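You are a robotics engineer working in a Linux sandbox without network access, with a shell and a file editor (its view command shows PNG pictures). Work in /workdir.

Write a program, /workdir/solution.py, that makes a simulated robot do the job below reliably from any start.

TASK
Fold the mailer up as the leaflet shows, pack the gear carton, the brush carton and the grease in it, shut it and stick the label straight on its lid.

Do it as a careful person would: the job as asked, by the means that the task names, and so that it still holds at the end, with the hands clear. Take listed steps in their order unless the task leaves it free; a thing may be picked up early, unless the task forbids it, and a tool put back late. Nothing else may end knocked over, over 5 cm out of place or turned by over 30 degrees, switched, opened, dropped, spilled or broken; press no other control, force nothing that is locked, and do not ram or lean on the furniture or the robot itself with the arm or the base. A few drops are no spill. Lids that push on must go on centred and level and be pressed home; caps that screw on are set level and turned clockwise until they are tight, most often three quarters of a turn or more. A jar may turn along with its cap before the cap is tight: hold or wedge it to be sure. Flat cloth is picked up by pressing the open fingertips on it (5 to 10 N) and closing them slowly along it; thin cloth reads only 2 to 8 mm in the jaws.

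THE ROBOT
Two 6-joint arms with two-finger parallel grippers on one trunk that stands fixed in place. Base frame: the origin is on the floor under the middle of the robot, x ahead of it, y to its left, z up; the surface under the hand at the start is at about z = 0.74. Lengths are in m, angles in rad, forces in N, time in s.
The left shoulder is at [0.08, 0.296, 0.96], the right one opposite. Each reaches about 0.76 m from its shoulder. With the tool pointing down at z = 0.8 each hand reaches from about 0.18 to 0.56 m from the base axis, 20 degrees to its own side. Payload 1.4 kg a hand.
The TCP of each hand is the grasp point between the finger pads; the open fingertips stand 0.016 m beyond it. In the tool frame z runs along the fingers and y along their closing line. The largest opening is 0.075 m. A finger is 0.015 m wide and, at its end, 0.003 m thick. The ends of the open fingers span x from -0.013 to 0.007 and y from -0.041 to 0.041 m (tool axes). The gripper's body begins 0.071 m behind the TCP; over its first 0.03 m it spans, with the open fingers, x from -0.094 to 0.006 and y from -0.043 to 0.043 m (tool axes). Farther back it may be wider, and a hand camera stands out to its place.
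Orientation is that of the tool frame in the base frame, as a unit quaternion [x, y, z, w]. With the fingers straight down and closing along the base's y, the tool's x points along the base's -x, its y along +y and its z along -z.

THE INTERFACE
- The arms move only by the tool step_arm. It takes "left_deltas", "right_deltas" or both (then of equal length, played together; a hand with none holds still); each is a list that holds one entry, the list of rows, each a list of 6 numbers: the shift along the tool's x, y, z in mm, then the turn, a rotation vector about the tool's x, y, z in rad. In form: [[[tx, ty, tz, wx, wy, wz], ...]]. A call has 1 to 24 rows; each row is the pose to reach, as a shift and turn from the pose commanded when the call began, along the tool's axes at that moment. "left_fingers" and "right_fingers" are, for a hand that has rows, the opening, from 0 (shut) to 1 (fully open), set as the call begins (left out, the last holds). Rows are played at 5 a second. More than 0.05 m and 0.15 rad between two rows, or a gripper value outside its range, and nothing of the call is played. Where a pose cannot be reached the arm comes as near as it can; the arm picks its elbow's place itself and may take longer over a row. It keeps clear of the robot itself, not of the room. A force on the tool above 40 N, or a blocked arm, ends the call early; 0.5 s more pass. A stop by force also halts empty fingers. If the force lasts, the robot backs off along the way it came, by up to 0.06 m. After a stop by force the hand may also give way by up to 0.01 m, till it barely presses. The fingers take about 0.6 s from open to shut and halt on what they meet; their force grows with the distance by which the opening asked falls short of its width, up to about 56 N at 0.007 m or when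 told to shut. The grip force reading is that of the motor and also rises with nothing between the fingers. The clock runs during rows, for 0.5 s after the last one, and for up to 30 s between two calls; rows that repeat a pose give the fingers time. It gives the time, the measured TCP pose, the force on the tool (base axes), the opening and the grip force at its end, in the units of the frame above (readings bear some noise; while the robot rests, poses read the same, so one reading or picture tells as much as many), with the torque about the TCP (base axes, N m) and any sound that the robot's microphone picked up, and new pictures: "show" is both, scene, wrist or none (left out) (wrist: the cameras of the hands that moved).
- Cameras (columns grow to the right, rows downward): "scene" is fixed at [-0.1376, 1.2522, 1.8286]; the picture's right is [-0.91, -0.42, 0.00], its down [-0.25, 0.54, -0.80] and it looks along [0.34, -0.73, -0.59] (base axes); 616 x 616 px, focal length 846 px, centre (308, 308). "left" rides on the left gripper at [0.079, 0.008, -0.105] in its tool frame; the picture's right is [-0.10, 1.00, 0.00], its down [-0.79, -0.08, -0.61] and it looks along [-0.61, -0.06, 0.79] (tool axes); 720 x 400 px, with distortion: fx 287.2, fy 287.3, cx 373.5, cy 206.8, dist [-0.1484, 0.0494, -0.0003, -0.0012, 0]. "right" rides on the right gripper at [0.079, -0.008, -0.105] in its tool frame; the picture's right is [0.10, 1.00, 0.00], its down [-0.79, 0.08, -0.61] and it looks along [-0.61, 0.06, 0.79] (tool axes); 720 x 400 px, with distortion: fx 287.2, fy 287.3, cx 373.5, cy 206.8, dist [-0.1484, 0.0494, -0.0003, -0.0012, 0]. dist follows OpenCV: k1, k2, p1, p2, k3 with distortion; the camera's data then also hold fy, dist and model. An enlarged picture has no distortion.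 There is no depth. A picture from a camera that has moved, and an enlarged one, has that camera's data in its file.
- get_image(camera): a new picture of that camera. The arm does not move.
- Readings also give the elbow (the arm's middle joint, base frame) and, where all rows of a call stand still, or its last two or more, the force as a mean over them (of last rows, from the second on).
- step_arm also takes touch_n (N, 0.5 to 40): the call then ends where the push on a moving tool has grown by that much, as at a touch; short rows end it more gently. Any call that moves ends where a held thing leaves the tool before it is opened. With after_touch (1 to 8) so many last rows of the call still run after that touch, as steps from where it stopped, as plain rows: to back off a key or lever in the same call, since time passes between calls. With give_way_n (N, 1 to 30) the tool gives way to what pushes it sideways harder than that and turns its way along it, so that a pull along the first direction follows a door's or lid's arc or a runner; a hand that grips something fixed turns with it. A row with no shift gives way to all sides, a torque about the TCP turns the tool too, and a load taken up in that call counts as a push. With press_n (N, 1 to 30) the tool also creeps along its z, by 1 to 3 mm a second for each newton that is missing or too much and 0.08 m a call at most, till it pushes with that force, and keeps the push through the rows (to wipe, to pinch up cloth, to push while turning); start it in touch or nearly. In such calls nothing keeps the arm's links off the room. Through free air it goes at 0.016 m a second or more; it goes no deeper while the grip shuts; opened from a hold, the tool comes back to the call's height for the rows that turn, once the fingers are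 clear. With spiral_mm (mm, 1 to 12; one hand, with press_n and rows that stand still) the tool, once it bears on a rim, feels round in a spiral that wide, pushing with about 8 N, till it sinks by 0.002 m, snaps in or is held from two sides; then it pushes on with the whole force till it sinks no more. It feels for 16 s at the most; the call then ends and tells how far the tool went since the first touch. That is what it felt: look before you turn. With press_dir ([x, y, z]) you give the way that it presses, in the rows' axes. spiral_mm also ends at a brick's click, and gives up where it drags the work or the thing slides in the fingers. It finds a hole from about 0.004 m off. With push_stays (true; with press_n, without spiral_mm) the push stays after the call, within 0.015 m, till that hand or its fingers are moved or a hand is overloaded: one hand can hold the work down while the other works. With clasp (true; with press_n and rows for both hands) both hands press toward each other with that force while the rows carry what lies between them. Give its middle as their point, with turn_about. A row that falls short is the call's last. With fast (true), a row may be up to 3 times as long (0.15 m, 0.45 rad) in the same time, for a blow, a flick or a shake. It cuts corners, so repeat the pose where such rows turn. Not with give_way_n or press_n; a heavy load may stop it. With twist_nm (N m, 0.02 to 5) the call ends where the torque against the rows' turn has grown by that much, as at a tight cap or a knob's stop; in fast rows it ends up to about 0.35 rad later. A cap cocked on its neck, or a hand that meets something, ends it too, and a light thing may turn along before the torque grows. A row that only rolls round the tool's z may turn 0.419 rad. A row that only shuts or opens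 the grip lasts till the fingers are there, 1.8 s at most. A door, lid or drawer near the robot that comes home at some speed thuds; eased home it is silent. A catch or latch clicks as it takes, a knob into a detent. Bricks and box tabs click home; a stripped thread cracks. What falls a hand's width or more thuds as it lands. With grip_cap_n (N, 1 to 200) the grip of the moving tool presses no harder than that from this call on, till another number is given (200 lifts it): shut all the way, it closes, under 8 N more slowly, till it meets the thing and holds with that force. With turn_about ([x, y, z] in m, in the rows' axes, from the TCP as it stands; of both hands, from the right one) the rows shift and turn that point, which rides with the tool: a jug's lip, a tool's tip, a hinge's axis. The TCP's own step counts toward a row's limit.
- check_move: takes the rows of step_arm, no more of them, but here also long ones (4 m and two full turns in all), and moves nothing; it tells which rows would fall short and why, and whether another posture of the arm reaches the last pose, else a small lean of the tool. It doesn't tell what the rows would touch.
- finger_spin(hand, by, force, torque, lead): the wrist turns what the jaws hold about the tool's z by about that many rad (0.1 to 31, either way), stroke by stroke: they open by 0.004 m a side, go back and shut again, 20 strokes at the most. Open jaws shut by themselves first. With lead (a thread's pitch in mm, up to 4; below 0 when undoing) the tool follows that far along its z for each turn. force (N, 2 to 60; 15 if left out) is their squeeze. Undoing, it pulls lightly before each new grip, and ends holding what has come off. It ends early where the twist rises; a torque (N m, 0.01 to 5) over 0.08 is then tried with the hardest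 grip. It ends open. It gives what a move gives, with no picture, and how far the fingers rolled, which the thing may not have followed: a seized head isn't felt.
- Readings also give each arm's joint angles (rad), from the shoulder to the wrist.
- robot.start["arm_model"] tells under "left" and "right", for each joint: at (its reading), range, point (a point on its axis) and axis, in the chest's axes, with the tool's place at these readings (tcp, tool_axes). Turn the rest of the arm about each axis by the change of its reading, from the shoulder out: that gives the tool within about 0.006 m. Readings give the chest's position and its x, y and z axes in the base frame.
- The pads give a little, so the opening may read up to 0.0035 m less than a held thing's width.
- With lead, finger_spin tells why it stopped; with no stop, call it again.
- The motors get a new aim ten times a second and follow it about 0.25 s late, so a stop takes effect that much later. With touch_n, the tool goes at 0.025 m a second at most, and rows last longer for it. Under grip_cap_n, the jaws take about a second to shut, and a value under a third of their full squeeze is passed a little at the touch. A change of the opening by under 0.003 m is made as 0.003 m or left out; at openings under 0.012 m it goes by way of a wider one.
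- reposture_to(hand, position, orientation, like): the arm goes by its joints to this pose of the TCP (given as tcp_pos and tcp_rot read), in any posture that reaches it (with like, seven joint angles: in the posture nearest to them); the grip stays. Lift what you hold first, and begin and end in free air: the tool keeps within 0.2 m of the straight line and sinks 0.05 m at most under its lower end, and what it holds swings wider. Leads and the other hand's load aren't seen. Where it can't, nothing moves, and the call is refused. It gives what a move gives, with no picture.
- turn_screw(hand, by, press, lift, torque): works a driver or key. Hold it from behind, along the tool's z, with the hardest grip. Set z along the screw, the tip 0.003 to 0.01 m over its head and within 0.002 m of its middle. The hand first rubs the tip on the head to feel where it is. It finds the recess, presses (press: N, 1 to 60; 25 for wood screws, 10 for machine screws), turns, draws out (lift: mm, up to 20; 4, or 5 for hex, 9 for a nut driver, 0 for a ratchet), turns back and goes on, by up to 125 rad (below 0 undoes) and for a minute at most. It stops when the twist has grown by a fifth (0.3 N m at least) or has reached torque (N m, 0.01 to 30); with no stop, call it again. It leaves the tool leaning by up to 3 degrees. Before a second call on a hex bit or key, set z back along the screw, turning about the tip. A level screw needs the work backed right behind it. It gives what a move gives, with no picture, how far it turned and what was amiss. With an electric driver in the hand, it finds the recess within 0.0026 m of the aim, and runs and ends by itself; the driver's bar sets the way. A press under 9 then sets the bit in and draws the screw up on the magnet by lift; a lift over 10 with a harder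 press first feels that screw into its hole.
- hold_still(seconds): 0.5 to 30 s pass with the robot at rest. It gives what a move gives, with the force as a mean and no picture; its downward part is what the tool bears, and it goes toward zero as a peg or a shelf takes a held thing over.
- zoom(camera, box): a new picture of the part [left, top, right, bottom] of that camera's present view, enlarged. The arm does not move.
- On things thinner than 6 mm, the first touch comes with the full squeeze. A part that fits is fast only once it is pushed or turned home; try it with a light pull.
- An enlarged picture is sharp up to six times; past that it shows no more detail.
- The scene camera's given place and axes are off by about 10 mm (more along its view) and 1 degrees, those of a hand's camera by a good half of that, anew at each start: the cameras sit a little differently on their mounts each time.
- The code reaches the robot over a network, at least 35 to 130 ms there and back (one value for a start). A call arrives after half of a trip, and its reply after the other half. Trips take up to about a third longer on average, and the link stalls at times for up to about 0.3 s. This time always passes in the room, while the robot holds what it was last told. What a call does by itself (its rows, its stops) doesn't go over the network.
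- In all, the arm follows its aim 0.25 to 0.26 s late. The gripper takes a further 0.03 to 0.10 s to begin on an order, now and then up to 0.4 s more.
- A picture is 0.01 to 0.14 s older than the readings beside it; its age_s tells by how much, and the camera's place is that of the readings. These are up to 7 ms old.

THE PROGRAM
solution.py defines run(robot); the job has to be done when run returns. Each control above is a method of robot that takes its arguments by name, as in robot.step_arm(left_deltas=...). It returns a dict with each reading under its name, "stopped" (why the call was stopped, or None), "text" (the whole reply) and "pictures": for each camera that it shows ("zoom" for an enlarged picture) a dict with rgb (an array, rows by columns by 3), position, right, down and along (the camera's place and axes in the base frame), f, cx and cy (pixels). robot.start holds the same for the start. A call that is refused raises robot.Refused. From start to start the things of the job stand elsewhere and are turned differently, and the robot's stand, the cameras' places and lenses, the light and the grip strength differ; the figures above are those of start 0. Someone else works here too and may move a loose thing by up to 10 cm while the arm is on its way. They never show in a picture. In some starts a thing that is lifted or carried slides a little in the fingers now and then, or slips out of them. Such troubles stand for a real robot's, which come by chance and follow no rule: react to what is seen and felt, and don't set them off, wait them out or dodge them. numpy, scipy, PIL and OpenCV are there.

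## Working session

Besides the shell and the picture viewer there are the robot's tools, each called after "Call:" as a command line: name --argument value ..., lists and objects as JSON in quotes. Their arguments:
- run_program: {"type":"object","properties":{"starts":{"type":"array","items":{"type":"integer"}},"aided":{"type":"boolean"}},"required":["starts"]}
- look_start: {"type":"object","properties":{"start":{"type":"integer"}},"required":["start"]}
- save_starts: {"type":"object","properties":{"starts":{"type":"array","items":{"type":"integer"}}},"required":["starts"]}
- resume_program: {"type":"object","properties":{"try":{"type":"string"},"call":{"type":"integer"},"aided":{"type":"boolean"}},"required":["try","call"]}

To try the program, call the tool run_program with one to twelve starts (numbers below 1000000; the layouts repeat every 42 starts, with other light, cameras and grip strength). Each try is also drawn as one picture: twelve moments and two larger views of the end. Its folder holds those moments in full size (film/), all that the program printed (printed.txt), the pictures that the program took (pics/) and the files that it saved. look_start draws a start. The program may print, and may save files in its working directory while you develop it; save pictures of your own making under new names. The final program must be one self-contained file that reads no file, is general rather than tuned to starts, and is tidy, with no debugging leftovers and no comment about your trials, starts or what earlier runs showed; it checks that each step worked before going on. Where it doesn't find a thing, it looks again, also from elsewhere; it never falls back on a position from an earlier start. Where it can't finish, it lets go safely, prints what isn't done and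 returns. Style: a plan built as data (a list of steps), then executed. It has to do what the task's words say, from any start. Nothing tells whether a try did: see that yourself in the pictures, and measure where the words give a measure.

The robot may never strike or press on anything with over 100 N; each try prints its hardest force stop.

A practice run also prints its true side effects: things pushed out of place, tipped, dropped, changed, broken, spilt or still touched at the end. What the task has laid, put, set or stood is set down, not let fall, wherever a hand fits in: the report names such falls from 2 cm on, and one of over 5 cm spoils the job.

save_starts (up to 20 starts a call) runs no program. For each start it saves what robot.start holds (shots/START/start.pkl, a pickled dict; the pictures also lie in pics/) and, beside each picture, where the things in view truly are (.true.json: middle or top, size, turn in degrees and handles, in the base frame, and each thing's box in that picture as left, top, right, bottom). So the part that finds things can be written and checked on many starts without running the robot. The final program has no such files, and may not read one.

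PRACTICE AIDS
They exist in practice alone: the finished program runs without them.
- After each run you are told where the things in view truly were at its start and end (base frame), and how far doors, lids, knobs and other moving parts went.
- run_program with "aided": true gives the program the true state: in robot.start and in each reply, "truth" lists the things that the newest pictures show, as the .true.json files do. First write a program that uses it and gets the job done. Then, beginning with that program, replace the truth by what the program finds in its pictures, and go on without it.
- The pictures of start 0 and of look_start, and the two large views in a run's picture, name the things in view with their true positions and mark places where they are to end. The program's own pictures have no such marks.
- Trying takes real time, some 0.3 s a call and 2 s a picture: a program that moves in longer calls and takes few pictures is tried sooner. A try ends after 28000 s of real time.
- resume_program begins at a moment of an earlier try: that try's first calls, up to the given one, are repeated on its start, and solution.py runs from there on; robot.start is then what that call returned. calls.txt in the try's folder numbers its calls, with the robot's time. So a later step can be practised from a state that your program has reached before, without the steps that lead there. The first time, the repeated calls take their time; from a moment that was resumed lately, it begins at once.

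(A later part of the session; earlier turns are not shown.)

```bash
cd /workdir; cat src/g_moves.py
```

```text
# ---------------------------------------------------------------- folding the walls

def over_finger(under, away, then):
    """The holder lifts its end of the blank, a finger goes under it, and the floor is pressed on the bench again."""
    grip, lean = BRIDGES[0].tip, hinge(np.array([-0.215, 0, 0]), [0, 1, 0], -5.7 * DEG)
    brace = then[1] * [-1, -1, 0]
    return [Move({WORKER: [raised(away, 80), raised(away, 25)]}, fingers={WORKER: 0.0}), Move({HOLDER: grip}, rest=0),
            Move({HOLDER: lean @ grip}, 0.005, lean=lean, span=Bridge.span),
            Move({WORKER: [away, under]}, 0.007),
            Move({HOLDER: [(grip, brace), (grip, brace + press(11))], WORKER: then}, 0.004, lean=np.eye(4))]


def lift_front_moves(angles, peak=78):
    """The finger wedges the wall up by its edge; twice, since a fresh crease is stiff."""
    contact = ("front", (62, -104), (62, -113), {0: (90, 25, -38)})
    path = arc(angles, "front", contact, 28, peak, 3.0, 2.0)
    back = slack(arc(angles, "front", contact, peak - 6, spring_back(peak) - 15))
    under = shifted(path[0][0], 0, -7, 0)
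    away = shifted(under, 0, -22, 0)
    lift = over_finger(under, away, path[0])
    return lift + [Move({WORKER: path[1:]}, 0.006, card={"front": 40}, dwell=1), Move({WORKER: back + [away]}, 0.01)] \
        + lift[1:] + [Move({WORKER: path[1:]}, 0.006, card={"front": peak}, dwell=1),
                      Move({WORKER: back + [shifted(back[-1], 0, -15, 50)]}, 0.012, card={"front": spring_back(peak)})]


def front_moves(angles, peak=148):
    """The finger's flank pushes the wall's edge until the wall is steep, then the fingertips press it down."""
    contact = ("front", (45, -104), (45, -113), {30: (90, 30, -22), 100: (90, 30, -5)})
    path = arc(angles, "front", contact, angles["front"], peak, 2.6, 3.0)
    first = shifted(path[0][0], 0, -8, -2)
    back = slack(arc(angles, "front", contact, peak - 6, spring_back(peak) - 15))
    return [Move({WORKER: [raised(first, 70), raised(first, 8), first]}, fingers={WORKER: 0.0}),
            Move({WORKER: [path[0][0]] + path[:2]}, 0.005), Move({WORKER: path[2:4]}, 0.006),
            Move({WORKER: path[4:8]}, 0.006, card={"front": 85}),
            Move({WORKER: path[8:]}, 0.007, card={"front": peak}, exact=True, dwell=3),
            Move({WORKER: back + [raised(back[-1], 50)]}, 0.015, card={"front": spring_back(peak)})]


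BACK_STANCES = {27: (0, 10, 55), 90: (30, 10, 30), 150: (50, 0, 20)}
TUCK_CONTACT = ("tuck", (55, 242), (77, 242), BACK_STANCES)


def lifting_tuck(angles, last, x=55, inward=0.7):
    """Path that swings the back wall up by the tuck flap, with a push that keeps the finger under the flap.
    The steeper the flap, the lower the fingertips aim, so that its round corner stays above them."""
    path = []
    for back in np.linspace(angles["back"], last, int(np.ceil((last - angles["back"]) / 8)) + 1):
        y = np.interp(back, (27, 60), (241, 228))
        path += arc({**angles, "lid": 9}, "back", ("tuck", (x, y), (77, y), BACK_STANCES), back, back, 1.2)
    return [(tip, push + [-inward, 0, 0]) for tip, push in path]


def lift_back_moves(angles, peak=65):
    under = hand_at(62, 242, 6, BACK_STANCES[27])
    back = slack(arc(angles, "back", TUCK_CONTACT, peak, spring_back(peak) - 14))
    return over_finger(under, shifted(under, 38, 0, 0), (under, np.array([-0.7, 0, 0.5]))) \
        + [Move({WORKER: lifting_tuck({**angles, "back": 4}, peak)}, 0.014, card={"back": peak}, dwell=1),
           Move({WORKER: back + [shifted(back[-1], 50, 0, 15)]}, 0.025, card={"back": spring_back(peak)})]


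def back_moves(angles, peak=150):
    """The finger lifts the tuck flap from its side, slides down the lid and presses the wall."""
    now, stances = angles["back"], BACK_STANCES
    wall = ("back", (50, 102), (50, 102), stances)
    first = arc(angles, "back", TUCK_CONTACT, now - 7, now - 7)[0][0]
    away = shifted(first, 62, 0, 3)
    rise = lifting_tuck({**angles, "back": min(now, 55)}, 90, 36, 0.5)
    over = [arc({**angles, "lid": 3}, "back", ("lid", (50, y), (82, 222), stances), angle, angle, force)[0]
            for y, angle, force in ((185, 112, 1.0), (170, 124, 1.1), (145, 130, 1.4), (120, 133, 2.0))]
    over += arc(angles, "back", wall, 135, 135, 3.0) + arc(angles, "back", wall, peak, peak, 14)
    back = slack(arc(angles, "back", wall, peak - 6, 125))
    back += slack(arc(angles, "back", ("lid", (50, 185), (82, 222), stances), 112, spring_back(peak) - 15))
    return [Move({WORKER: [raised(away, 60), away, first]}, fingers={WORKER: 0.0}),
            Move({WORKER: rise[:3]}, 0.012), Move({WORKER: rise[3:5]}, 0.012), Move({WORKER: rise[5:]}, 0.016, card={"back": 92}),
            Move({WORKER: over[:-1]}, 0.014, card={"back": 140}),
            Move({WORKER: over[-1]}, 0.014, card={"back": peak}, dwell=3),
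            Move({WORKER: back}, 0.02, card={"back": spring_back(peak)}, rest=0),
            Move({WORKER: shifted(back[-1], 60, 0, 20)}, 0.02)]


def ear_moves(angles, end, peak=161):
    """Push an ear round from its outer face, far enough for it to spring back to square."""
    ear, sign = f"right {end} ear", 1 if end == "back" else -1
    stances = {0: (0, 30, 40), 70: (0, 32, 30), 120: (0, 45, 30)} if end == "back" else {0: (100, 45, 0)}
    contact = (ear, (133, 78 * sign), (133, 92 * sign), stances)
    path = arc(angles, ear, contact, angles[ear], peak, 1.0)
    back = slack(arc(angles, ear, contact, peak - 8, 135 if end == "back" else spring_back(peak) - 25))
    first = shifted(path[0][0], 0, 9 * sign, 0)
    if end == "back":
        way_in = [shifted(first, 60, -25, 70), shifted(first, 45, 0, 25), shifted(first, 25, 0, 3)]
    else:
        way_in = [raised(first, 70)]
    return [Move({WORKER: way_in + [first]}, 0.02, fingers={WORKER: 0.0}),
            Move({WORKER: path}, 0.008, card={ear: peak}, exact=True, dwell=2),
            Move({WORKER: back + [raised(back[-1], 55)]}, 0.012,
                 card={"right front ear": angles["right front ear"], ear: spring_back(peak)})]


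def square_back_moves(angles, peak=93):
    """Folding the ears leaves the back wall leaning; a push on the lid's wing stands it up again."""
    contact = ("right wing", (115, 178), (130, 178), {0: (10, 25, 48)})
    path = arc({**angles, "lid": 6, "right wing": 6}, "back", contact, angles["back"], peak, 0.8)
    first = slack(arc(angles, "back", contact, angles["back"] - 8, angles["back"] - 8))[0]
    last = slack(arc(angles, "back", contact, 76, 76))[0]
    return [Move({WORKER: [shifted(first, 60, -50, 30), shifted(first, 45, 0, 15), first]}, fingers={WORKER: 0.0}),
            Move({WORKER: path}, 0.014, card={"back": peak}, exact=True),
            Move({WORKER: [last, shifted(last, 50, 0, 15)]}, 0.012, card={"back": 87})]


SIDE_CONTACT = ("right inner", (190, -10), (212, -10), {15: (0, 25, 40), 50: (0, 30, 42), 90: (0, 38, 22)})
ROLLED = {"right outer": 90, "right top": 82, "right inner": 98}
LOCKED = {**ROLLED, "right front ear": 90, "right back ear": 90}


def raise_side_moves(angles):
    """The holder tips the box back so that a finger gets under the side flap's end and swings it upright."""
    grip, give = WALL_PINCH.tip, 0 if angles["left inner"] > 45 else 12
    tipped = [tilted(HALF_DEPTH, -24 * share) @ hinge(np.array([0, -HALF_DEPTH * MM, 0]), [1, 0, 0], give * share * DEG) @ grip
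              for share in (0, 0.5, 1)]
    path = arc(angles, "right outer", SIDE_CONTACT, 14, 97, 0.9, 0.4)
    back = slack(arc(angles, "right outer", SIDE_CONTACT, 85, 35))
    under = hand_at(198, -26, 7, (0, 25, 42))
    away = shifted(under, 36, 0, 0)
    return [Move({WORKER: [raised(away, 100), raised(away, 50)]}, fingers={WORKER: 0.0}),
            Move({HOLDER: tipped}, 0.006, lean=tilted(HALF_DEPTH, -24)),
            Move({WORKER: [away, under]}, 0.01),
            Move({HOLDER: [tipped[2], tipped[1], raised(grip, 2)], WORKER: [under, raised(under, 5), path[0]]}, 0.005,
                 card={"right outer": 14}, lean=np.eye(4)),
            Move({HOLDER: (grip, press(8))}),
            Move({WORKER: path}, 0.014, card={"right outer": 97}, dwell=2),
            Move({WORKER: back + [shifted(back[-1], 15, 0, 60)]}, 0.025, card={"right outer": 50})]


def astride(width, roll=0):
    return hand_at(96.5 - width / 2, -6, 20, (0, 38, roll), (3, 0))


def rolled(roll):
    top = min(0.7 * roll, 88)
    return {"right outer": 91, "right top": top, "right inner": roll - top}


def rolling(roll, width=52, reach=191):
    """One open fingertip on the inner wall, which is rolled over by so many degrees."""
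    frame = panel_frames(rolled(roll))["right inner"]
    x, _, z = apply(frame, np.array([reach, 0, -1.4]) * MM) / MM + [0, 0, 1.4]
    tip = hand_at(x + np.interp(roll, (60, 110), (2.5, 0)), -6, z, (0, 38, np.interp(roll, (0, 70), (22, 0))), (3, width / 2))
    return tip, np.interp(roll, (0, 40), (1, 2.2)) * frame[:3, 2] if roll < 125 else press(2.5)


def roll_flap_moves(angles):
    """One finger stands the side flap up and rolls its inner wall over."""
    roll = angles["right top"] + angles["right inner"]
    if roll < 30:
        rise = arc({**angles, **rolled(0)}, "right outer", SIDE_CONTACT, min(angles["right outer"], 55) - 7, 91, 0.8)
    else:
        rise = arc(angles, "right outer", SIDE_CONTACT[:3] + ({0: (0, 38, 10)},), min(angles["right outer"], 80) - 7, 91, 0.8)
    rise = [(tip @ pose([0, -0.026, 0]), push) for tip, push in rise]
    first, rolls = rise[0][0], np.linspace(10 if roll < 30 else roll, 100, 10)
    return [Move({WORKER: [shifted(first, 45, 0, 45), shifted(first, 25, 0, 15), first]}, fingers={WORKER: 0.052}, grip_cap_n=200),
            Move({WORKER: rise}, 0.014, card={"right outer": 91})] \
        + [Move({WORKER: [rolling(roll) for roll in part]}, 0.007, card=rolled(part[-1])) for part in (rolls[:5], rolls[5:])]


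def catch_roll_moves(angles):
    """A rolled wall that has sprung open is stood up from outside, with the other finger beyond its edge."""
    def outside(outer):
        x, _, z = apply(panel_frames({"right outer": outer})["right outer"], np.array([142, 0, -1.4]) * MM) / MM
        return hand_at(x + 8 * np.cos(outer * DEG), -6, z, (0, 38, 0), (3, -37))

    now = min(angles["right outer"], 90)
    first = shifted(outside(now), 4, 0, 0)
    return [Move({WORKER: [raised(first, 60), first]}, 0.012, {WORKER: 0.074}, grip_cap_n=200),
            Move({WORKER: [(outside(outer), np.array([-1.2, 0, 0])) for outer in np.linspace(now, 91, 5)]}, 0.006, card=rolled(117)),
            Move({WORKER: shifted(outside(91), 7, 0, 0)}, 0.003, {WORKER: 0.06})]


def lock_side_moves(angles):
    """The fingers shut gently on the rolled wall, so that its tabs drop into their slots."""
    roll, grip = angles["right top"] + angles["right inner"], astride(12)
    if angles["right outer"] > 75 and roll > 110:
        moves = [Move({WORKER: [raised(grip, 95), raised(grip, 50)]}, fingers={WORKER: 0.036}, grip_cap_n=200),
                 Move({WORKER: grip}, 0.008)]
    else:
        moves = roll_flap_moves(angles) if roll < 95 else catch_roll_moves(angles)
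        moves += [Move({WORKER: rolling(*stage)}, 0.005, {WORKER: stage[1] * MM})
                  for stage in ((120, 48, 195), (138, 42, 200), (152, 36, 206))]
        moves += [Move({WORKER: (astride(27), press(1))}, 0.003, {WORKER: 0.027})]
    return moves + [Move({WORKER: (astride(23), press(1))}, 0.003, {WORKER: 0.023}),
                    Move({WORKER: (astride(19), press(1))}, 0.003, {WORKER: 0.019}, ROLLED, clicks=2),
                    Move({WORKER: astride(14)}, 0.003, {WORKER: 0.014}, clicks=2),
                    Move({WORKER: (grip, press(2))}, fingers={WORKER: 0.0}, clicks=2, grip_cap_n=20, rest=4)] \
        + [Move({WORKER: (astride(12, -roll), press(4))}, 0.004, clicks=2) for roll in (4, 8, 12)] \
        + [Move({WORKER: grip}, 0.01, {WORKER: 0.024}, grip_cap_n=200, rest=2),
           Move({WORKER: [raised(grip, 54), raised(grip, 80)]}, 0.015)]


def click_side_moves():
    """A press on the top of the rolled wall drives its tabs home."""
    top = hand_at(87.5, 0, 62, (0, 38, 0), CORNER)
    return [Move({WORKER: [raised(top, 45), raised(top, 8)]}, 0.012, {WORKER: 0.003}, exact=True, rest=3),
            Move({WORKER: top}, 0.003)] \
        + [Move({WORKER: (top, press(force))}, 0.005, clicks=2, rest=2) for force in (5, 9)] \
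        + [Move({WORKER: [raised(top, 4), raised(top, 50)]}, 0.02)]


# ---------------------------------------------------------------- packing

def opening_for(width):
    return min(width + 0.032, 0.075)


def hover_move(grasp, width):
    return Move({WORKER: raised(grasp, 70)}, fingers={WORKER: opening_for(width)}, grip_cap_n=200, rest=2)


def pick_moves(grasp, width):
    return [Move({WORKER: raised(grasp, 35)}, rest=0), Move({WORKER: grasp}, 0.008),
            Move({WORKER: grasp}, fingers={WORKER: 0.0}, span=(width - 0.007, width + 0.003), grip_cap_n=18, rest=6),
            Move({WORKER: [raised(grasp, 15), raised(grasp, 35)]}, 0.015, span=(width - 0.007, width + 0.003), carrying=True)]


def put_moves(grasp, width, rise):
    return [Move({WORKER: [raised(grasp, rise), raised(grasp, 15)]}, 0.02, carrying=True),
            Move({WORKER: (grasp, press(1))}, 0.004, carrying=True),
            Move({WORKER: grasp}, fingers={WORKER: width + 0.008}, grip_cap_n=200, rest=2),
            Move({WORKER: [raised(grasp, 25), raised(grasp, max(rise, 60))]}, 0.015)]


# ---------------------------------------------------------------- wings, tuck flap and lid

# The lid stays this far down only with its flap in the box, where the flap hangs behind the front wall unseen.
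HELD_SHUT = 62


def wing_moves(angles, peak=158):
    """Push a wing round from behind, far enough for it to spring back to about square."""
    wing = "right wing"
    contact = (wing, (121, 181), (130, 181), {0: (90, 45, 0), 90: (75, 45, -12), 150: (55, 50, -15)})
    path = arc(angles, wing, contact, angles[wing], peak, 1.8)
    back = slack(arc(angles, wing, contact, peak - 8, spring_back(peak) - 25))
    first = shifted(path[0][0], 0, 10, 0)
    return [Move({WORKER: [shifted(first, 60, -30, 20), shifted(first, 45, 0, 10), first]}, 0.02, {WORKER: 0.0}),
            Move({WORKER: path}, 0.008, card={wing: peak}, exact=True, dwell=2),
            Move({WORKER: back + [shifted(back[-1], 50, -20, 20)]}, 0.012, card={wing: spring_back(peak)})]


def bend_tuck_moves(angles, peak=74):
    rest = spring_back(peak)
    return [Move({HOLDER: [(TUCK_PINCH.bent(bend), press(3)) for bend in np.linspace(0, peak, 9)]}, 0.012,
                 card={"tuck": peak}, dwell=2),
            Move({HOLDER: [TUCK_PINCH.bent(bend) for bend in np.linspace(peak, rest, 5)]}, 0.012, card={"tuck": rest})]


def on_tuck(angles, lid, tuck, force=0.0):
    """The worker's fingertips on the tuck flap's face; the push has a part toward the crease, to hold the lid up."""
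    frame = panel_frames({**angles, "lid": lid, "tuck": tuck})["tuck"]
    tip = behind(frame, "tuck", (0, 255), (0, 275), (75, 50, -15))
    return tip, force * (frame[:3, 2] - frame[:3, 1] * max(0.0, np.cos(tuck * DEG)))


def lower_lid_moves(angles):
    """Swing the lid down far enough for it to spring back to half open."""
    now = angles["tuck"]
    first = on_tuck(angles, angles["lid"] - 4, now)[0]
    down = [on_tuck(angles, lid, now + lid / 6, 0.3 + lid / 110) for lid in np.linspace(angles["lid"], 76, 9)]
    up = [on_tuck(angles, lid, now)[0] for lid in (66, 55, 42, 34)]
    return [Move({WORKER: [shifted(first, 110, 0, 25), shifted(first, 30, 0, 20), first]}, 0.02, {WORKER: 0.0}),
            Move({WORKER: down}, 0.014, card={"lid": 76}, dwell=1),
            Move({WORKER: up + [shifted(up[-1], 20, -45, 0)]}, 0.014, card={"lid": 41})]


def curl_tuck_moves(angles, peak=136):
    """The shut fingers' flaring flank pushes the tuck flap's edge toward the lid's hinge, which bends the flap under."""
    def on_edge(lid, tuck, roll, force=0.0):
        _, y, z = apply(panel_frames({**angles, "lid": lid, "tuck": tuck})["tuck"], [0, 0.2755, 0]) / MM
        return hand_at(-14, y - 12 + roll / 2, z - 22, (90, 40, -roll)), force * unit(np.array([0, HALF_DEPTH - y, WALL - z]))

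    path = [on_edge(*stage) for stage in np.linspace((angles["lid"], angles["tuck"], 6, 0.8), (40, 110, 6, 2.8), 9)]
    deep = [on_edge(*stage) for stage in np.linspace((39, 118, 9, 2.9), (33, peak, 19, 3.2), 4)]
    back = slack([on_edge(*stage) for stage in ((36, 120, 10), (38, 100, 6), (38, spring_back(peak) - 8, 6))])
    first = shifted(path[0][0], 0, -12, 8)
    return [Move({WORKER: [raised(first, 40), first]}, 0.015, {WORKER: 0.0}),
            Move(BACKSTOP.bracing(path[:5]), 0.005), Move(BACKSTOP.bracing(path[5:]), 0.005, card={"tuck": 110}),
            Move(BACKSTOP.bracing(deep), 0.005, card={"lid": 33, "tuck": peak}, dwell=1),
            Move(BACKSTOP.bracing(back + [shifted(back[-1], 0, -12, 0), shifted(back[-1], 0, -12, 55)]), 0.01,
                 card={"lid": 38, "tuck": spring_back(peak)})]


def tuck_in_moves(angles, peak=117):
    """One fingertip on the flap's face takes the lid down and curls the flap; the other then sinks the lid,
    so that the flap goes in behind the front wall, while the jaws open to take the first out of its way."""
    def leading(y, z, width=54, roll=18):
        return hand_at(12, y, z, (88, 40, -roll), (CORNER[0], width / 2))

    def curling(lid, tuck, force=0.0, down=0.0):
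        face = panel_frames({**angles, "lid": lid, "tuck": tuck})["tuck"]
        _, y, z = apply(face, [0, 0.265, -CARD / 2]) / MM
        return leading(y, z + 1.4), force * face[:3, 2] + press(down)

    lid, now = angles["lid"], angles["tuck"]
    low, first = min(lid + 16, 58), curling(lid - 4, now)[0]
    dip = [curling(*stage) for stage in ((lid, now, 0.3), ((lid + low) / 2, now + 2, 1.0), (low, now + 12, 1.7))]
    curl = [curling(*stage) for stage in np.linspace((low, now + 24, 2.1, 0.4), (55, peak, 2.4, 1.4), 3)]
    moves = [Move({WORKER: [shifted(first, 0, -10, 20), first]}, 0.012, {WORKER: 0.054}),
             Move(BACKSTOP.bracing(dip), 0.005),
             Move(BACKSTOP.bracing(curl), 0.005, card={"lid": 55, "tuck": peak}, firm=True)]
    for y, z, width, roll, forth, down in ((-44, 70, 53, 17, 1.6, 3), (-47, 64, 51, 15, 1.0, 4.2),
                                           (-53.7, 63.6, 57, 10, 0.5, 4.4), (-67, 62.5, 70, 7, 0.2, 4.6)):
        last = leading(y + 0.6 * (peak - 117), z, width, roll)
        moves.append(Move(BACKSTOP.bracing((last, np.array([0, forth, -down]))), 0.003, {WORKER: width * MM}, firm=True, rest=2))
    return moves + [Move(BACKSTOP.bracing(last), 0.003, card={"lid": 78, "tuck": 99}),
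                    Move({WORKER: [raised(last, 20), shifted(last, 0, -10, 60)]}, 0.008)]


def press_lid_moves(angles):
    contact = ("lid", (0, 208), (0, 208), {0: (60, 35, -10)})
    path = arc({**angles, "tuck": 95}, "lid", contact, angles["lid"] - 6, 90, 2.0)
    return [Move({WORKER: [shifted(path[0][0], 0, -45, 15), raised(path[0][0], 15)]}, 0.02, {WORKER: 0.0}),
            Move({WORKER: path}, 0.005, card={"lid": 90, "tuck": 87}), Move({WORKER: (path[-1][0], press(5))}, 0.005, dwell=2),
            Move({WORKER: [path[-1][0], raised(path[-1][0], 40)]}, 0.008)]


# ---------------------------------------------------------------- the label
# Label frame: origin in the middle of the end that stands out over the feeder, y along the label, z up.

LABEL_WIDTH, LABEL_LENGTH = 0.056, 0.080
LID_TOP = pose([0, 0, 57.2 * MM], turn([2.2 * DEG, 0, 0]))
LABEL_MIDDLE, OVERHANG, GRIPPED = 20.7, 26.7, 12.0


def label_pinch(reach, rise, slope, skew):
    """Fingertip pose in the label frame: so far in from the end and so high (mm), pointing down the slope."""
    return pose(np.array([0, reach, rise]) * MM, hand_axes(90, skew, slope - 90))


def take_label_moves(slope, skew):
    """The lower finger goes under the label's free end and bends it up at the feeder's edge while the jaws shut."""
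    def lifting(bend, width):
        cos, sin = np.cos(slope * DEG), np.sin(slope * DEG)
        return label_pinch(OVERHANG * (1 - np.cos(bend * DEG)) + GRIPPED * cos + width / 2 * sin,
                           OVERHANG * np.sin(bend * DEG) - GRIPPED * sin + width / 2 * cos, slope, skew)

    width = max(24.0, (6 + GRIPPED * np.sin(slope * DEG)) / np.cos(slope * DEG))
    away, pinch = shifted(lifting(0, width), 0, -30, 0), lifting(slope, 0)
    stages = np.linspace((0, width), (slope / 2, 12), int(np.ceil((width - 12) / 8)) + 1)[1:]
    return [Move({WORKER: [raised(away, 30), away]}, fingers={WORKER: width * MM}, grip_cap_n=200),
            Move({WORKER: lifting(0, width)}, 0.005),
            *(Move({WORKER: lifting(bend, opening)}, 0.003, {WORKER: opening * MM}) for bend, opening in stages),
            Move({WORKER: lifting(slope, 12)}, 0.003),
            Move({WORKER: pinch}, 0.01, {WORKER: 0.0}, rest=4),
            Move({WORKER: shifted(pinch, 0, 3, 10)}, 0.003),
            Move({WORKER: shifted(pinch, 0, 10, 33)}, 0.004),
            Move({WORKER: shifted(pinch, 0, 10, 78)}, 0.005, {WORKER: 0.0})]


def lay_label_moves(place, side, skew, slope=48):
    """Set the label's far end down and lower the rest about it. The other hand then holds it on the lid,
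    while the lower finger is drawn off its glue."""
    def holding(angle, *shift):
        free = LABEL_LENGTH / MM - GRIPPED
        at = label_pinch(GRIPPED + free * (1 - np.cos(angle * DEG)) + (slope - angle) / 40, free * np.sin(angle * DEG), slope - 3, skew)
        return place @ (shifted(at @ pose([0, -0.005, 0]), *shift) if shift else at)

    touch, pin = holding(slope + 2), pose(apply(place, [0, 0.058, 0])) @ hand_at(0, 0, 1.4, (-90 * side, 30, 0), CORNER)
    aside, low = shifted(pin, -85 * side, 45, 40), max(5, -skew / 3)
    return [Move({WORKER: [raised(touch, 30), raised(touch, 10)]}, 0.02, carrying=True),
            Move({HOLDER: aside}, fingers={HOLDER: 0.024}, rest=0, carrying=True),
            Move({WORKER: [holding(angle) for angle in np.linspace(slope + 2, low, 7)]}, 0.003, carrying=True),
            Move({HOLDER: [shifted(pin, -30 * side, 0, 25), raised(pin, 12)]}, 0.012, rest=0),
            Move({HOLDER: [pin, (pin, press(5))]}, 0.004),
            Move({WORKER: holding(low, 0, 0, 0)}, fingers={WORKER: 0.01}, rest=2),
            Move({WORKER: holding(low, 0, -12, -1)}, 0.002), Move({WORKER: holding(low, 0, -30, 0)}, 0.003),
            Move({WORKER: holding(low, 0, -45, 50)}, 0.012),
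            Move({HOLDER: [pin, raised(pin, 15), aside]}, 0.012, rest=0)]


def smooth_label_moves(place):
    """Dab the label down from its far end to its near end."""
    tips = [pose(apply(place, [0, y * MM, 0])) @ hand_at(0, 0, 1.4, (0, 15, 0), CORNER) for y in (72, 56, 40, 24, 7)]
    moves = [Move({WORKER: raised(tips[0], 40)}, fingers={WORKER: 0.028})]
    for tip in tips:
        moves += [Move({WORKER: raised(tip, 10)}, 0.02, rest=0), Move({WORKER: [tip, (tip, press(4))]}, 0.005),
                  Move({WORKER: [tip, raised(tip, 10)]}, 0.01, rest=0)]
    return moves + [Move({WORKER: raised(tips[-1], 50)})]
```

```bash
cd /workdir; cat src/d_arm.py src/e_body.py
```

```text
# ---------------------------------------------------------------- the arms and their errors
# The motors' readings miss the real hand by millimetres and degrees. Each arm gets a model of that:
# joint offsets, sag, small shifts of each joint's axis and of the camera, fitted to pictures of the blank.

TIP = pose([-0.001, 0, 0.016])
DEG = np.pi / 180
ERROR_MEAN = np.r_[np.zeros(6), np.array([0, 0.03, 0.015, 0.28, 0.46, 0]) * DEG,
                   0, 0, -0.002, 0, -0.85 * DEG, 0, np.zeros(36)]
ERROR_SPREAD = np.r_[0.01, 0.01, 0.012, 0.06, 0.035, 0.045, np.array([1e-3, 0.02, 0.02, 0.06, 0.08, 1e-3]) * DEG,
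                     0.014, 0.005, 0.003, 0.004, 0.005, 0.01,
                     np.ravel([[shift * MM] * 3 + [6e-4] * 3 for shift in (0.3, 1.8, 2.2, 0.5, 0.6)]),
                     [0.0045] * 3, [0.004] * 3]
PLAY = np.array([0, 0, 0, 0.1, 0.07, 0]) * DEG
STIFFNESS = np.array([80.0, 80, 80, 10, 10, 10])
FRICTION = np.array([0.13, 0.23, 0.18, 0.1, 0.25, 0.18]) * DEG
NO_PUSH = np.zeros(3)


class Failed(Exception):
    """A step did not work out."""


class Hopeless(Failed):
    """A step did not work out, and another try would do no good."""


class Arm:
    def __init__(self, name, start):
        self.name = name
        self.side = 1 if name == "left" else -1
        chest = pose(start["chest position"], turn(rotvec(np.array(start["chest axes"]).T)))
        self.chain = Chain(start["arm_model"][name], chest)
        self.real = Chain(start["arm_model"][name], chest)
        self.linkage = Linkage(self.chain)
        self.take_reading(start)
        self.mount = inverse(self.read) @ View(start["pictures"][name]).frame
        self.set_errors(ERROR_MEAN.copy())
        self.resync()
        self.unsure = False

    def take_reading(self, reply):
        rotation = Rotation.from_quat(reply[self.name + "_tcp_rot"]).as_matrix()
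        self.read = pose(reply[self.name + "_tcp_pos"], rotation)
        self.q = self.chain.solve(self.read, np.array(reply[self.name + "_joint angles"])[self.chain.used])[0]
        self.width = reply[self.name + "_gripper_width"]

    def resync(self):
        """Take the present pose for the commanded one."""
        self.q_command, self.lead = self.q, np.zeros(6)
        self.orders = self.read, self.q, self.q, self.lead, self.tip, NO_PUSH

    @property
    def orders(self):
        return self.command, self.q_command, self.q_aim, self.lead, self.aim, self.push

    @orders.setter
    def orders(self, orders):
        self.command, self.q_command, self.q_aim, self.lead, self.aim, self.push = orders

    def set_errors(self, errors):
        self.errors = errors
        frame = np.eye(4)
        for k, (point, axis) in enumerate(zip(self.chain.point, self.chain.axis)):
            frame = frame @ pose(point) @ nudge(errors[12 + 6 * k:18 + 6 * k]) @ pose(-point)
            self.real.point[k], self.real.axis[k] = apply(frame, point), frame[:3, :3] @ axis
            if k == 0:
                self.linkage.stray = frame
            frame = frame @ hinge(point, axis, errors[k])
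        self.real.tool = frame @ self.chain.tool @ TIP
        self.camera = inverse(TIP) @ self.mount @ nudge(errors[-6:])

    def weight_torques(self, q):
        tool, points, axes = self.chain.forward(q)
        centres = [(points[k] + points[k + 1]) / 2 for k in (1, 2, 3)] + [points[5], apply(tool, [-0.04, 0, -0.1])]
        torques = np.zeros(6)
        for k, (centre, mass) in enumerate(zip(centres, (1.2, 1.0, 0.45, 0.4, 0.7)), 2):
            lever = centre - points[:k]
            torques[:k] -= 9.81 * mass * (axes[:k, 0] * lever[:, 1] - axes[:k, 1] * lever[:, 0])
        return torques

    def sag(self, q):
        torques = self.weight_torques(q)
        return self.errors[6:12] * torques + PLAY * np.tanh(torques / 0.05)

    def tip_at(self, q):
        """Real pose of the fingertips' middle for these joint readings."""
        return self.real.forward(q + self.sag(q))[0]

    @property
    def strain(self):
        """The joints' torques against what the hand touches."""
        return STIFFNESS * (self.q_command - self.lead - self.q)

    @property
    def tip(self):
        return self.tip_at(self.q - self.errors[6:12] * self.strain)

    @property
    def posture(self):
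        """The real joint angles."""
        return self.q + self.errors[:6] + self.sag(self.q)

    def levers(self, q):
        """Joint torques for each newton at the fingertips."""
        tool, points, axes = self.chain.forward(q)
        return np.cross(axes, apply(tool, TIP[:3, 3]) - points)

    @property
    def force(self):
        """The force with which the fingertips push, from the joints' give."""
        weights = 1 / (STIFFNESS * FRICTION.clip(0.2 * DEG))
        return np.linalg.lstsq(self.levers(self.q) * weights[:, None], self.strain * weights, rcond=None)[0]

    def joints_for(self, tip, near):
        """Joint readings that bring the real fingertips to this pose, and their margin to the joints' ends."""
        q, margin = self.real.solve(tip, near)
        return q - self.sag(q), margin

    def order(self, q, push):
        """The next orders, the tool pose to command first, leading the joints by their friction and by their give under the push."""
        self.lead = np.clip(self.lead + 2 * (q - self.q_aim), -FRICTION, FRICTION)
        self.q_aim, self.aim, self.push = q, self.tip_at(q), push
        self.q_command = q + self.lead + (1 / STIFFNESS + self.errors[6:12]) * (self.levers(q) @ push)
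        self.command = self.chain.forward(self.q_command)[0]
        return self.orders

    def camera_model(self, q):
        """The real camera pose, with its derivatives (in its own axes) by the errors and by the joints."""
        tip, points, axes = self.real.forward(q + self.sag(q))
        frame = tip @ self.camera
        back, lever = frame[:3, :3].T, frame[:3, 3] - points
        joints = np.vstack([back @ np.cross(axes, lever).T, back @ axes.T])
        columns = [joints, joints * self.weight_torques(q)]
        link = np.eye(3)
        for k in range(6):
            columns.append(np.block([[back @ link, back @ np.cross(link.T, lever[k]).T],
                                     [np.zeros((3, 3)), back @ link]]))
            link = turn(axes[k] * (q[k] - self.chain.at[k] + self.errors[k])) @ link
        return frame, np.hstack(columns + [np.eye(6)]), joints


class Survey:
    """Fits both arms' errors, the scene camera's pose and the blank's places to all sightings of the flat blank."""

    def __init__(self, arms, scene_frame):
        self.arms, self.given = arms, scene_frame
        self.scene_error = np.zeros(6)
        self.places, self.sightings = [], []

    @property
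    def scene(self):
        return self.given @ nudge(self.scene_error)

    def blank(self, index=-1):
        return flat_pose(*self.places[index], BENCH + CARD / 2)

    def new_place(self, frame):
        self.places.append(np.r_[frame[:2, 3], heading(frame)])

    def add(self, camera, in_box, covariance):
        q = self.arms[camera].q.copy() if camera in HANDS else None
        self.sightings.append((camera, q, len(self.places) - 1, in_box, covariance))

    def solve(self, rounds=3):
        n = len(ERROR_MEAN)
        slots = {"left": slice(0, n), "right": slice(n, 2 * n), "scene": slice(2 * n, 2 * n + 6)}
        spread = np.r_[ERROR_SPREAD, ERROR_SPREAD, [0.01] * 3, [0.012] * 3, np.ones(3 * len(self.places))]
        for _ in range(rounds):
            x = np.r_[self.arms["left"].errors, self.arms["right"].errors, self.scene_error, np.ravel(self.places)]
            normal = np.diag(spread ** -2)
            pull = normal @ (np.r_[ERROR_MEAN, ERROR_MEAN, np.zeros(6), np.ravel(self.places)] - x)
            for camera, q, place, in_box, covariance in self.sightings:
                jacobian = np.zeros((6, len(x)))
                noise = covariance + np.diag([3e-4] * 3 + [6e-4] * 3) ** 2
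                if camera == "scene":
                    frame, jacobian[:, slots[camera]] = self.scene, np.eye(6)
                else:
                    frame, jacobian[:, slots[camera]], joints = self.arms[camera].camera_model(q)
                    noise = noise + (joints * (np.array([1.6, 0.4, 0.1, 0.7, 0.4, 0.3]) * 1e-3) ** 2) @ joints.T
                blank, back = self.blank(place), frame[:3, :3].T
                first = 2 * n + 6 + 3 * place
                jacobian[:3, first:first + 2] = -back[:, :2]
                jacobian[:, first + 2] = -np.r_[back @ np.cross(UP, frame[:3, 3] - blank[:3, 3]), back @ UP]
                error = twist(inverse(frame) @ blank @ in_box)
                weight = np.linalg.inv(noise)
                if len(self.sightings) > 8 and np.linalg.norm(error[:3]) < 0.015:
                    weight /= 1 + error @ weight @ error / 40
                normal += jacobian.T @ weight @ jacobian
                pull += jacobian.T @ weight @ error
            x += np.linalg.solve(normal, pull)
            for name in HANDS:
                self.arms[name].set_errors(x[slots[name]])
            self.scene_error, self.places = x[slots["scene"]], list(x[2 * n + 6:].reshape(-1, 3))
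        self.covariance = np.linalg.inv(normal)
        for arm in self.arms.values():
            arm.aim = arm.tip_at(arm.q_aim)


def tool_axes(facing, lean=0.0, towards=0.0):
    """Fingers down with the camera looking to the heading facing, then the tips leant out to a heading (degrees)."""
    upright = turn(UP * facing * DEG) @ np.diag([-1.0, 1.0, -1.0])
    return turn(np.array([np.sin(towards * DEG), -np.cos(towards * DEG), 0]) * lean * DEG) @ upright


def waypoints(path):
    """A path as a list of (pose, push)."""
    return [point if isinstance(point, tuple) else (point, NO_PUSH)
            for point in (path if isinstance(path, list) else [path])]


class Rig:
    """The robot, driven by real fingertip poses."""

    def __init__(self, robot):
        self.robot = robot
        self.arms = {name: Arm(name, robot.start) for name in HANDS}
        self.reply, self.clicks = robot.start, 0

    def note(self, reply):
        self.reply = reply
        self.clicks += reply["text"].count("click")
        for arm in self.arms.values():
            arm.take_reading(reply)
        return reply

    def look(self, camera):
        return View(self.robot.get_image(camera=camera)["pictures"][camera])

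    def zoom(self, camera, box):
        return View(self.robot.zoom(camera=camera, box=[int(v) for v in box])["pictures"]["zoom"])

    def rows(self, paths, pace):
        """Each hand's joints and push, row by row, with a pause at sharp corners, which the arms would cut."""
        paths = {name: waypoints(path) for name, path in paths.items()}
        last = {name: (self.arms[name].aim, self.arms[name].push) for name in paths}
        joints = {name: self.arms[name].q_aim for name in paths}
        rows, speeds = [], {name: np.zeros(3) for name in paths}
        for k in range(max(len(path) for path in paths.values())):
            goal = {name: path[min(k, len(path) - 1)] for name, path in paths.items()}
            count = 1
            for name in paths:
                step = twist(inverse(last[name][0]) @ goal[name][0])
                needs = (np.linalg.norm(step[:3]) / pace, np.linalg.norm(step[3:]) / min(0.11, 10 * pace),
                         np.linalg.norm(goal[name][1] - last[name][1]) / 2.5)
                count = max(count, int(np.ceil(max(needs) - 0.05)))
            before, speeds = speeds, {name: (goal[name][0] - last[name][0])[:3, 3] / count for name in paths}
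            if any(np.linalg.norm(old) > 0.011 and old @ new < 0.7 * np.linalg.norm(old) * np.linalg.norm(new)
                   for old, new in zip(before.values(), speeds.values())):
                rows.append(rows[-1])
            for share in np.arange(1, count + 1) / count:
                row = {}
                for name in paths:
                    (a, push_a), (b, push_b) = last[name], goal[name]
                    joints[name], margin = self.arms[name].joints_for(blend(a, b, share), joints[name])
                    if margin < 0.03:
                        raise Failed(f"the {name} hand can't reach {np.round(b[:3, 3], 3)}")
                    row[name] = joints[name], push_a + share * (push_b - push_a)
                rows.append(row)
            last = goal
        return rows

    def move(self, paths, pace=0.03, fingers=None, rest=1, carrying=False, **options):
        """Follow lists of fingertip poses, each with a push if need be, at pace metres a row.
        Card that brushes both fingers passes for a held thing; unless carrying, its leaving stops nothing."""
        rows, brushes = self.rows(paths, pace), 4
        rows += [rows[-1]] * rest
        for name, width in (fingers or {}).items():
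            options[name + "_fingers"] = float(np.clip(width / 0.075, 0, 1))
        while rows:
            size = int(np.ceil(len(rows) / np.ceil(len(rows) / 24)))
            orders = {name: [self.arms[name].orders] + [self.arms[name].order(*row[name]) for row in rows[:size]] for name in paths}
            for name, (first, *others) in orders.items():
                deltas = [twist(inverse(first[0]) @ order[0]) for order in others]
                options[name + "_deltas"] = [np.round(np.array(deltas) / [MM, MM, MM, 1, 1, 1], 5).tolist()]
            reply = self.note(self.robot.step_arm(**options))
            stop, short = reply["stopped"], dict(re.findall(r"(\w+) hand out of reach.*?row (\d+)", reply["text"]))
            for arm in self.arms.values():
                arm.unsure |= bool(stop or short)
            if short and not stop:
                for name in paths:
                    self.arms[name].orders = orders[name][min(map(int, short.values())) - (name in short)]
                if any(np.abs(self.arms[name].q_aim - q).max() > 0.02 for name, (q, _) in rows[-1].items()):
                    raise Failed(f"the {min(short)} hand fell short of its path")
                break
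            if stop:
                idle = {name: (arm.aim, arm.push) for name, arm in self.arms.items() if name not in paths}
                for arm in self.arms.values():
                    arm.resync()
                row = re.search(r"row (\d+)", stop)
                if carrying or not row or "left the tool" not in stop or not brushes:
                    raise Failed(stop)
                size, brushes = max(int(row.group(1)) - 1, 0), brushes - 1
                goal = {name: (self.arms[name].tip_at(q), push) for name, (q, push) in rows[size].items()}
                self.move({**goal, **idle}, 0.02, rest=0)
            rows = rows[size:]
        return reply

    def wait(self, seconds):
        self.note(self.robot.hold_still(seconds=seconds))

    def settle(self, name, target, push):
        """Bring a hand onto the target in spite of the joints' friction: along its push, if it has one."""
        arm = self.arms[name]
        for _ in range(3):
            miss = (target - arm.tip)[:3, 3]
            if push.any():
                miss = unit(push) * np.clip(miss @ unit(push), -0.006, 0.006)
            if np.linalg.norm(miss) < 0.8 * MM:
                break
            self.move({name: (pose(arm.aim[:3, 3] + miss, target[:3, :3]), push)}, 0.007)


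# ---------------------------------------------------------------- the arms' bulk, for many postures at once
# Link axes are those of the level posture: x along the link, y to the left, z up. Balls are (x, y, z, radius) in mm.

LEVEL = np.array([0, 0, np.pi / 2, 0, np.pi / 2, 0])
LEAST_ELBOW = 0.55
LEVEL_TOOL = np.array([[0.0, 0, 1], [0, 1, 0], [-1, 0, 0]])
FOREARM = np.array([(0, y, 0, 42) for y in (-12, 12)] + [(x, 0, 60, 42) for x in (30, 80, 130)]
                   + [(175, 0, 60, 40), (210, 0, 60, 36)] + [(245, y, 60, 35) for y in (-12, 12)]) * MM
WRIST = np.array([(35, 0, 40, 28), (74, 0, 50, 31), (74, 0, 75, 31), (74, 0, 0, 33)]) * MM
PALM = np.array([(-44, 0, z, 32) for z in (-130, -157)]
                + [(x, y, -100, 17) for x in (-82, -56, -30, -4) for y in (-31, 0, 31)]
                + [(82, 0, -122, 22), (20, 0, -133, 10), (45, 0, -133, 10)]) * MM
FINGER = np.array([(0, 0, -4, 4), (-10, 0, -14, 5), (3, 0, -14, 5), (-26, 2, -30, 7), (-12, 2, -30, 7), (2, 2, -30, 7),
                   (-42, 5, -48, 10), (-20, 5, -48, 10), (0, 5, -48, 10),
                   (-82, 10, -72, 14), (-56, 10, -70, 14), (-30, 10, -70, 14), (-4, 10, -70, 14)]) * MM
UPPER_ARM = np.array([(0, 0, z, 40) for z in np.linspace(-40, 220, 6)]) * MM
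ARM_BALLS = len(FOREARM) + len(WRIST)


def turns(axis, angles):
    """Rotation matrices about one of the three axes."""
    out = np.zeros(np.shape(angles) + (3, 3))
    i, j = (axis + 1) % 3, (axis + 2) % 3
    out[..., axis, axis] = 1
    out[..., i, i] = out[..., j, j] = np.cos(angles)
    out[..., j, i] = np.sin(angles)
    out[..., i, j] = -out[..., j, i]
    return out


def flat_poses(places):
    """Box frames on the bench from rows of x, y and heading."""
    places = np.asarray(places, float)
    out = np.zeros(places.shape[:-1] + (4, 4))
    out[..., :3, :3], out[..., :2, 3], out[..., 2:, 3] = turns(2, places[..., 2]), places[..., :2], (BENCH + CARD / 2, 1)
    return out


def hand_balls(width):
    finger = FINGER + [0, width / 2, 0, 0]
    return np.vstack([PALM, finger, finger * [1, -1, 1, 1]])


def placed(balls, origin, axes):
    """Balls of a link in the base frame, for many poses of the link."""
    out = np.empty((len(origin), len(balls), 4), np.float32)
    out[..., :3], out[..., 3] = balls[:, :3] @ axes.swapaxes(1, 2) + origin[:, None], balls[:, 3]
    return out


class Linkage:
    """An arm's kinematics in closed form. Places in the arm's upright plane are complex: out + i up.
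    Stray is how far the arm as a whole stands off its place."""
    stray = np.eye(4)

    def __init__(self, chain):
        tool, points, axes = chain.forward(LEVEL)
        self.signs = np.round([axes[0, 2], 1, 1, 1, axes[4, 2], axes[5, 0]])
        self.foot, self.low, self.high = points[0, :2], chain.low.copy(), chain.high
        self.low[2] = LEAST_ELBOW
        plane = points[:, 0] - self.foot[0] + 1j * points[:, 2]
        self.shoulder, self.upper, self.fore = plane[1], plane[2] - plane[1], plane[3] - plane[2]
        self.neck = plane[4].real - plane[3].real
        self.wrist = apply(inverse(tool @ TIP), [points[4, 0], points[5, 1], points[5, 2]])

    def joints(self, tips):
        """Joint angles for fingertip poses; nan where they are too far."""
        tips = inverse(self.stray) @ tips
        wrist = tips[:, :3, :3] @ self.wrist + tips[:, :3, 3]
        out = wrist[:, :2] - self.foot
        swing = np.arctan2(out[:, 1], out[:, 0])
        rest = turns(2, -swing) @ tips[:, :3, :3] @ LEVEL_TOOL.T
        dip = wrap(np.arctan2(-rest[:, 2, 0], rest[:, 0, 0]) - 1) + 1
        goal = np.hypot(*out.T) + 1j * wrist[:, 2] - self.neck * np.exp(-1j * dip) - self.shoulder
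        cosine = (abs(goal) ** 2 - abs(self.upper) ** 2 - abs(self.fore) ** 2) / (2 * abs(self.upper * self.fore))
        elbow = np.arccos(np.where(abs(cosine) < 0.96, cosine, np.nan)) + np.angle(self.fore / self.upper)
        lift = np.angle(self.upper + self.fore * np.exp(-1j * elbow)) - np.angle(goal)
        return LEVEL + self.signs * np.c_[swing, lift, elbow, dip - lift - elbow, np.arcsin(rest[:, 1, 0].clip(-1, 1)),
                                          np.arctan2(-rest[:, 1, 2], rest[:, 1, 1])]

    def links(self, q):
        """Origins and axes of the upper arm, forearm, wrist and fingertips."""
        swing, lift, elbow, bend, tilt, roll = ((q - LEVEL) * self.signs).T
        plane = turns(2, swing)
        dips = np.cumsum([lift, elbow, bend], 0)
        steps = [self.shoulder + 0 * lift] + [link * np.exp(-1j * dip) for link, dip in zip((self.upper, self.fore, self.neck), dips)]
        origins = [plane[:, :, 0] * at.real[:, None] + np.c_[np.tile(self.foot, (len(q), 1)), at.imag]
                   for at in np.cumsum(steps, 0)]
        axes = [plane @ turns(1, dip) for dip in dips]
        axes.append(axes[2] @ turns(2, tilt) @ turns(0, roll) @ LEVEL_TOOL)
        origins[3] = origins[3] - axes[3] @ self.wrist
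        return [(apply(self.stray, origin), self.stray[:3, :3] @ rotation) for origin, rotation in zip(origins, axes)]

    def tips(self, q):
        out = np.tile(np.eye(4), (len(q), 1, 1))
        out[:, :3, 3], out[:, :3, :3] = self.links(q)[3]
        return out

    def balls(self, q, hand, whole=False):
        """The arm with this hand as balls in the base frame: forearm and wrist first."""
        upper, fore, wrist, tip = self.links(q)
        parts = [placed(FOREARM, *fore), placed(WRIST, *wrist), placed(hand, *tip)]
        return np.concatenate(parts + ([placed(UPPER_ARM, *upper)] if whole else []), 1)

    def leeway(self, q):
        return np.nan_to_num(np.minimum(q - self.low, self.high - q).min(-1), nan=-1.0)


class Block:
    """A box-shaped obstacle."""

    def __init__(self, frame, low, high):
        self.frame, self.half = frame @ pose((np.array(low) + high) / 2), (np.array(high) - low) / 2

    @property
    def top(self):
        return self.frame[2, 3] + np.abs(self.frame[2, :3]) @ self.half

    def distances(self, points):
        """Signed distances of points, given as three rows."""
        back = inverse(self.frame).astype(np.float32)
        out = np.abs(back[:3, :3] @ points + back[:3, 3:]) - self.half.astype(np.float32)[:, None]
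        inside = np.minimum(out.max(0), 0)
        np.maximum(out, 0, out=out)
        return np.sqrt(np.einsum("ij,ij->j", out, out)) + inside


def least_gaps(blocks, balls):
    """For each set of balls, the least gap to these blocks."""
    points = np.ascontiguousarray(balls[..., :3].reshape(-1, 3).T, np.float32)
    least = np.ones(points.shape[1], np.float32)
    for block in blocks:
        np.minimum(least, block.distances(points), out=least)
    return (least.reshape(balls.shape[:2]) - balls[..., 3]).min(1)


def ball_gaps(a, b):
    """For each pair of sets of balls, the least gap between them."""
    squares = (a[..., :3] ** 2).sum(-1)[:, :, None] + (b[..., :3] ** 2).sum(-1)[:, None] - 2 * a[..., :3] @ b[..., :3].swapaxes(1, 2)
    return (np.sqrt(np.abs(squares)) - a[:, :, None, 3] - b[:, None, :, 3]).min((1, 2))


def balls_hide(balls, eyes, points):
    """For each eye with its set of balls, which points lie behind a ball."""
    rays, centres = points - eyes[:, None], balls[..., :3] - eyes[:, None]
    lengths = (rays ** 2).sum(-1)[..., None]
    along = rays @ centres.swapaxes(1, 2)
    share = (along / lengths).clip(0, 1)
    return ((centres ** 2).sum(-1)[:, None] - 2 * share * along + share ** 2 * lengths < balls[:, None, :, 3] ** 2).any(-1)


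TRUNK = [Block(np.eye(4), (-0.1, -0.43, 0.795), (0.17, 0.43, 0.853)),
         Block(np.eye(4), (-0.09, -0.05, 0.85), (0.03, 0.05, 1.8)),
         Block(np.eye(4), (0.0, 0.245, 0.85), (0.125, 0.355, 1.02)),
         Block(np.eye(4), (0.0, -0.355, 0.85), (0.125, -0.245, 1.02))]
```

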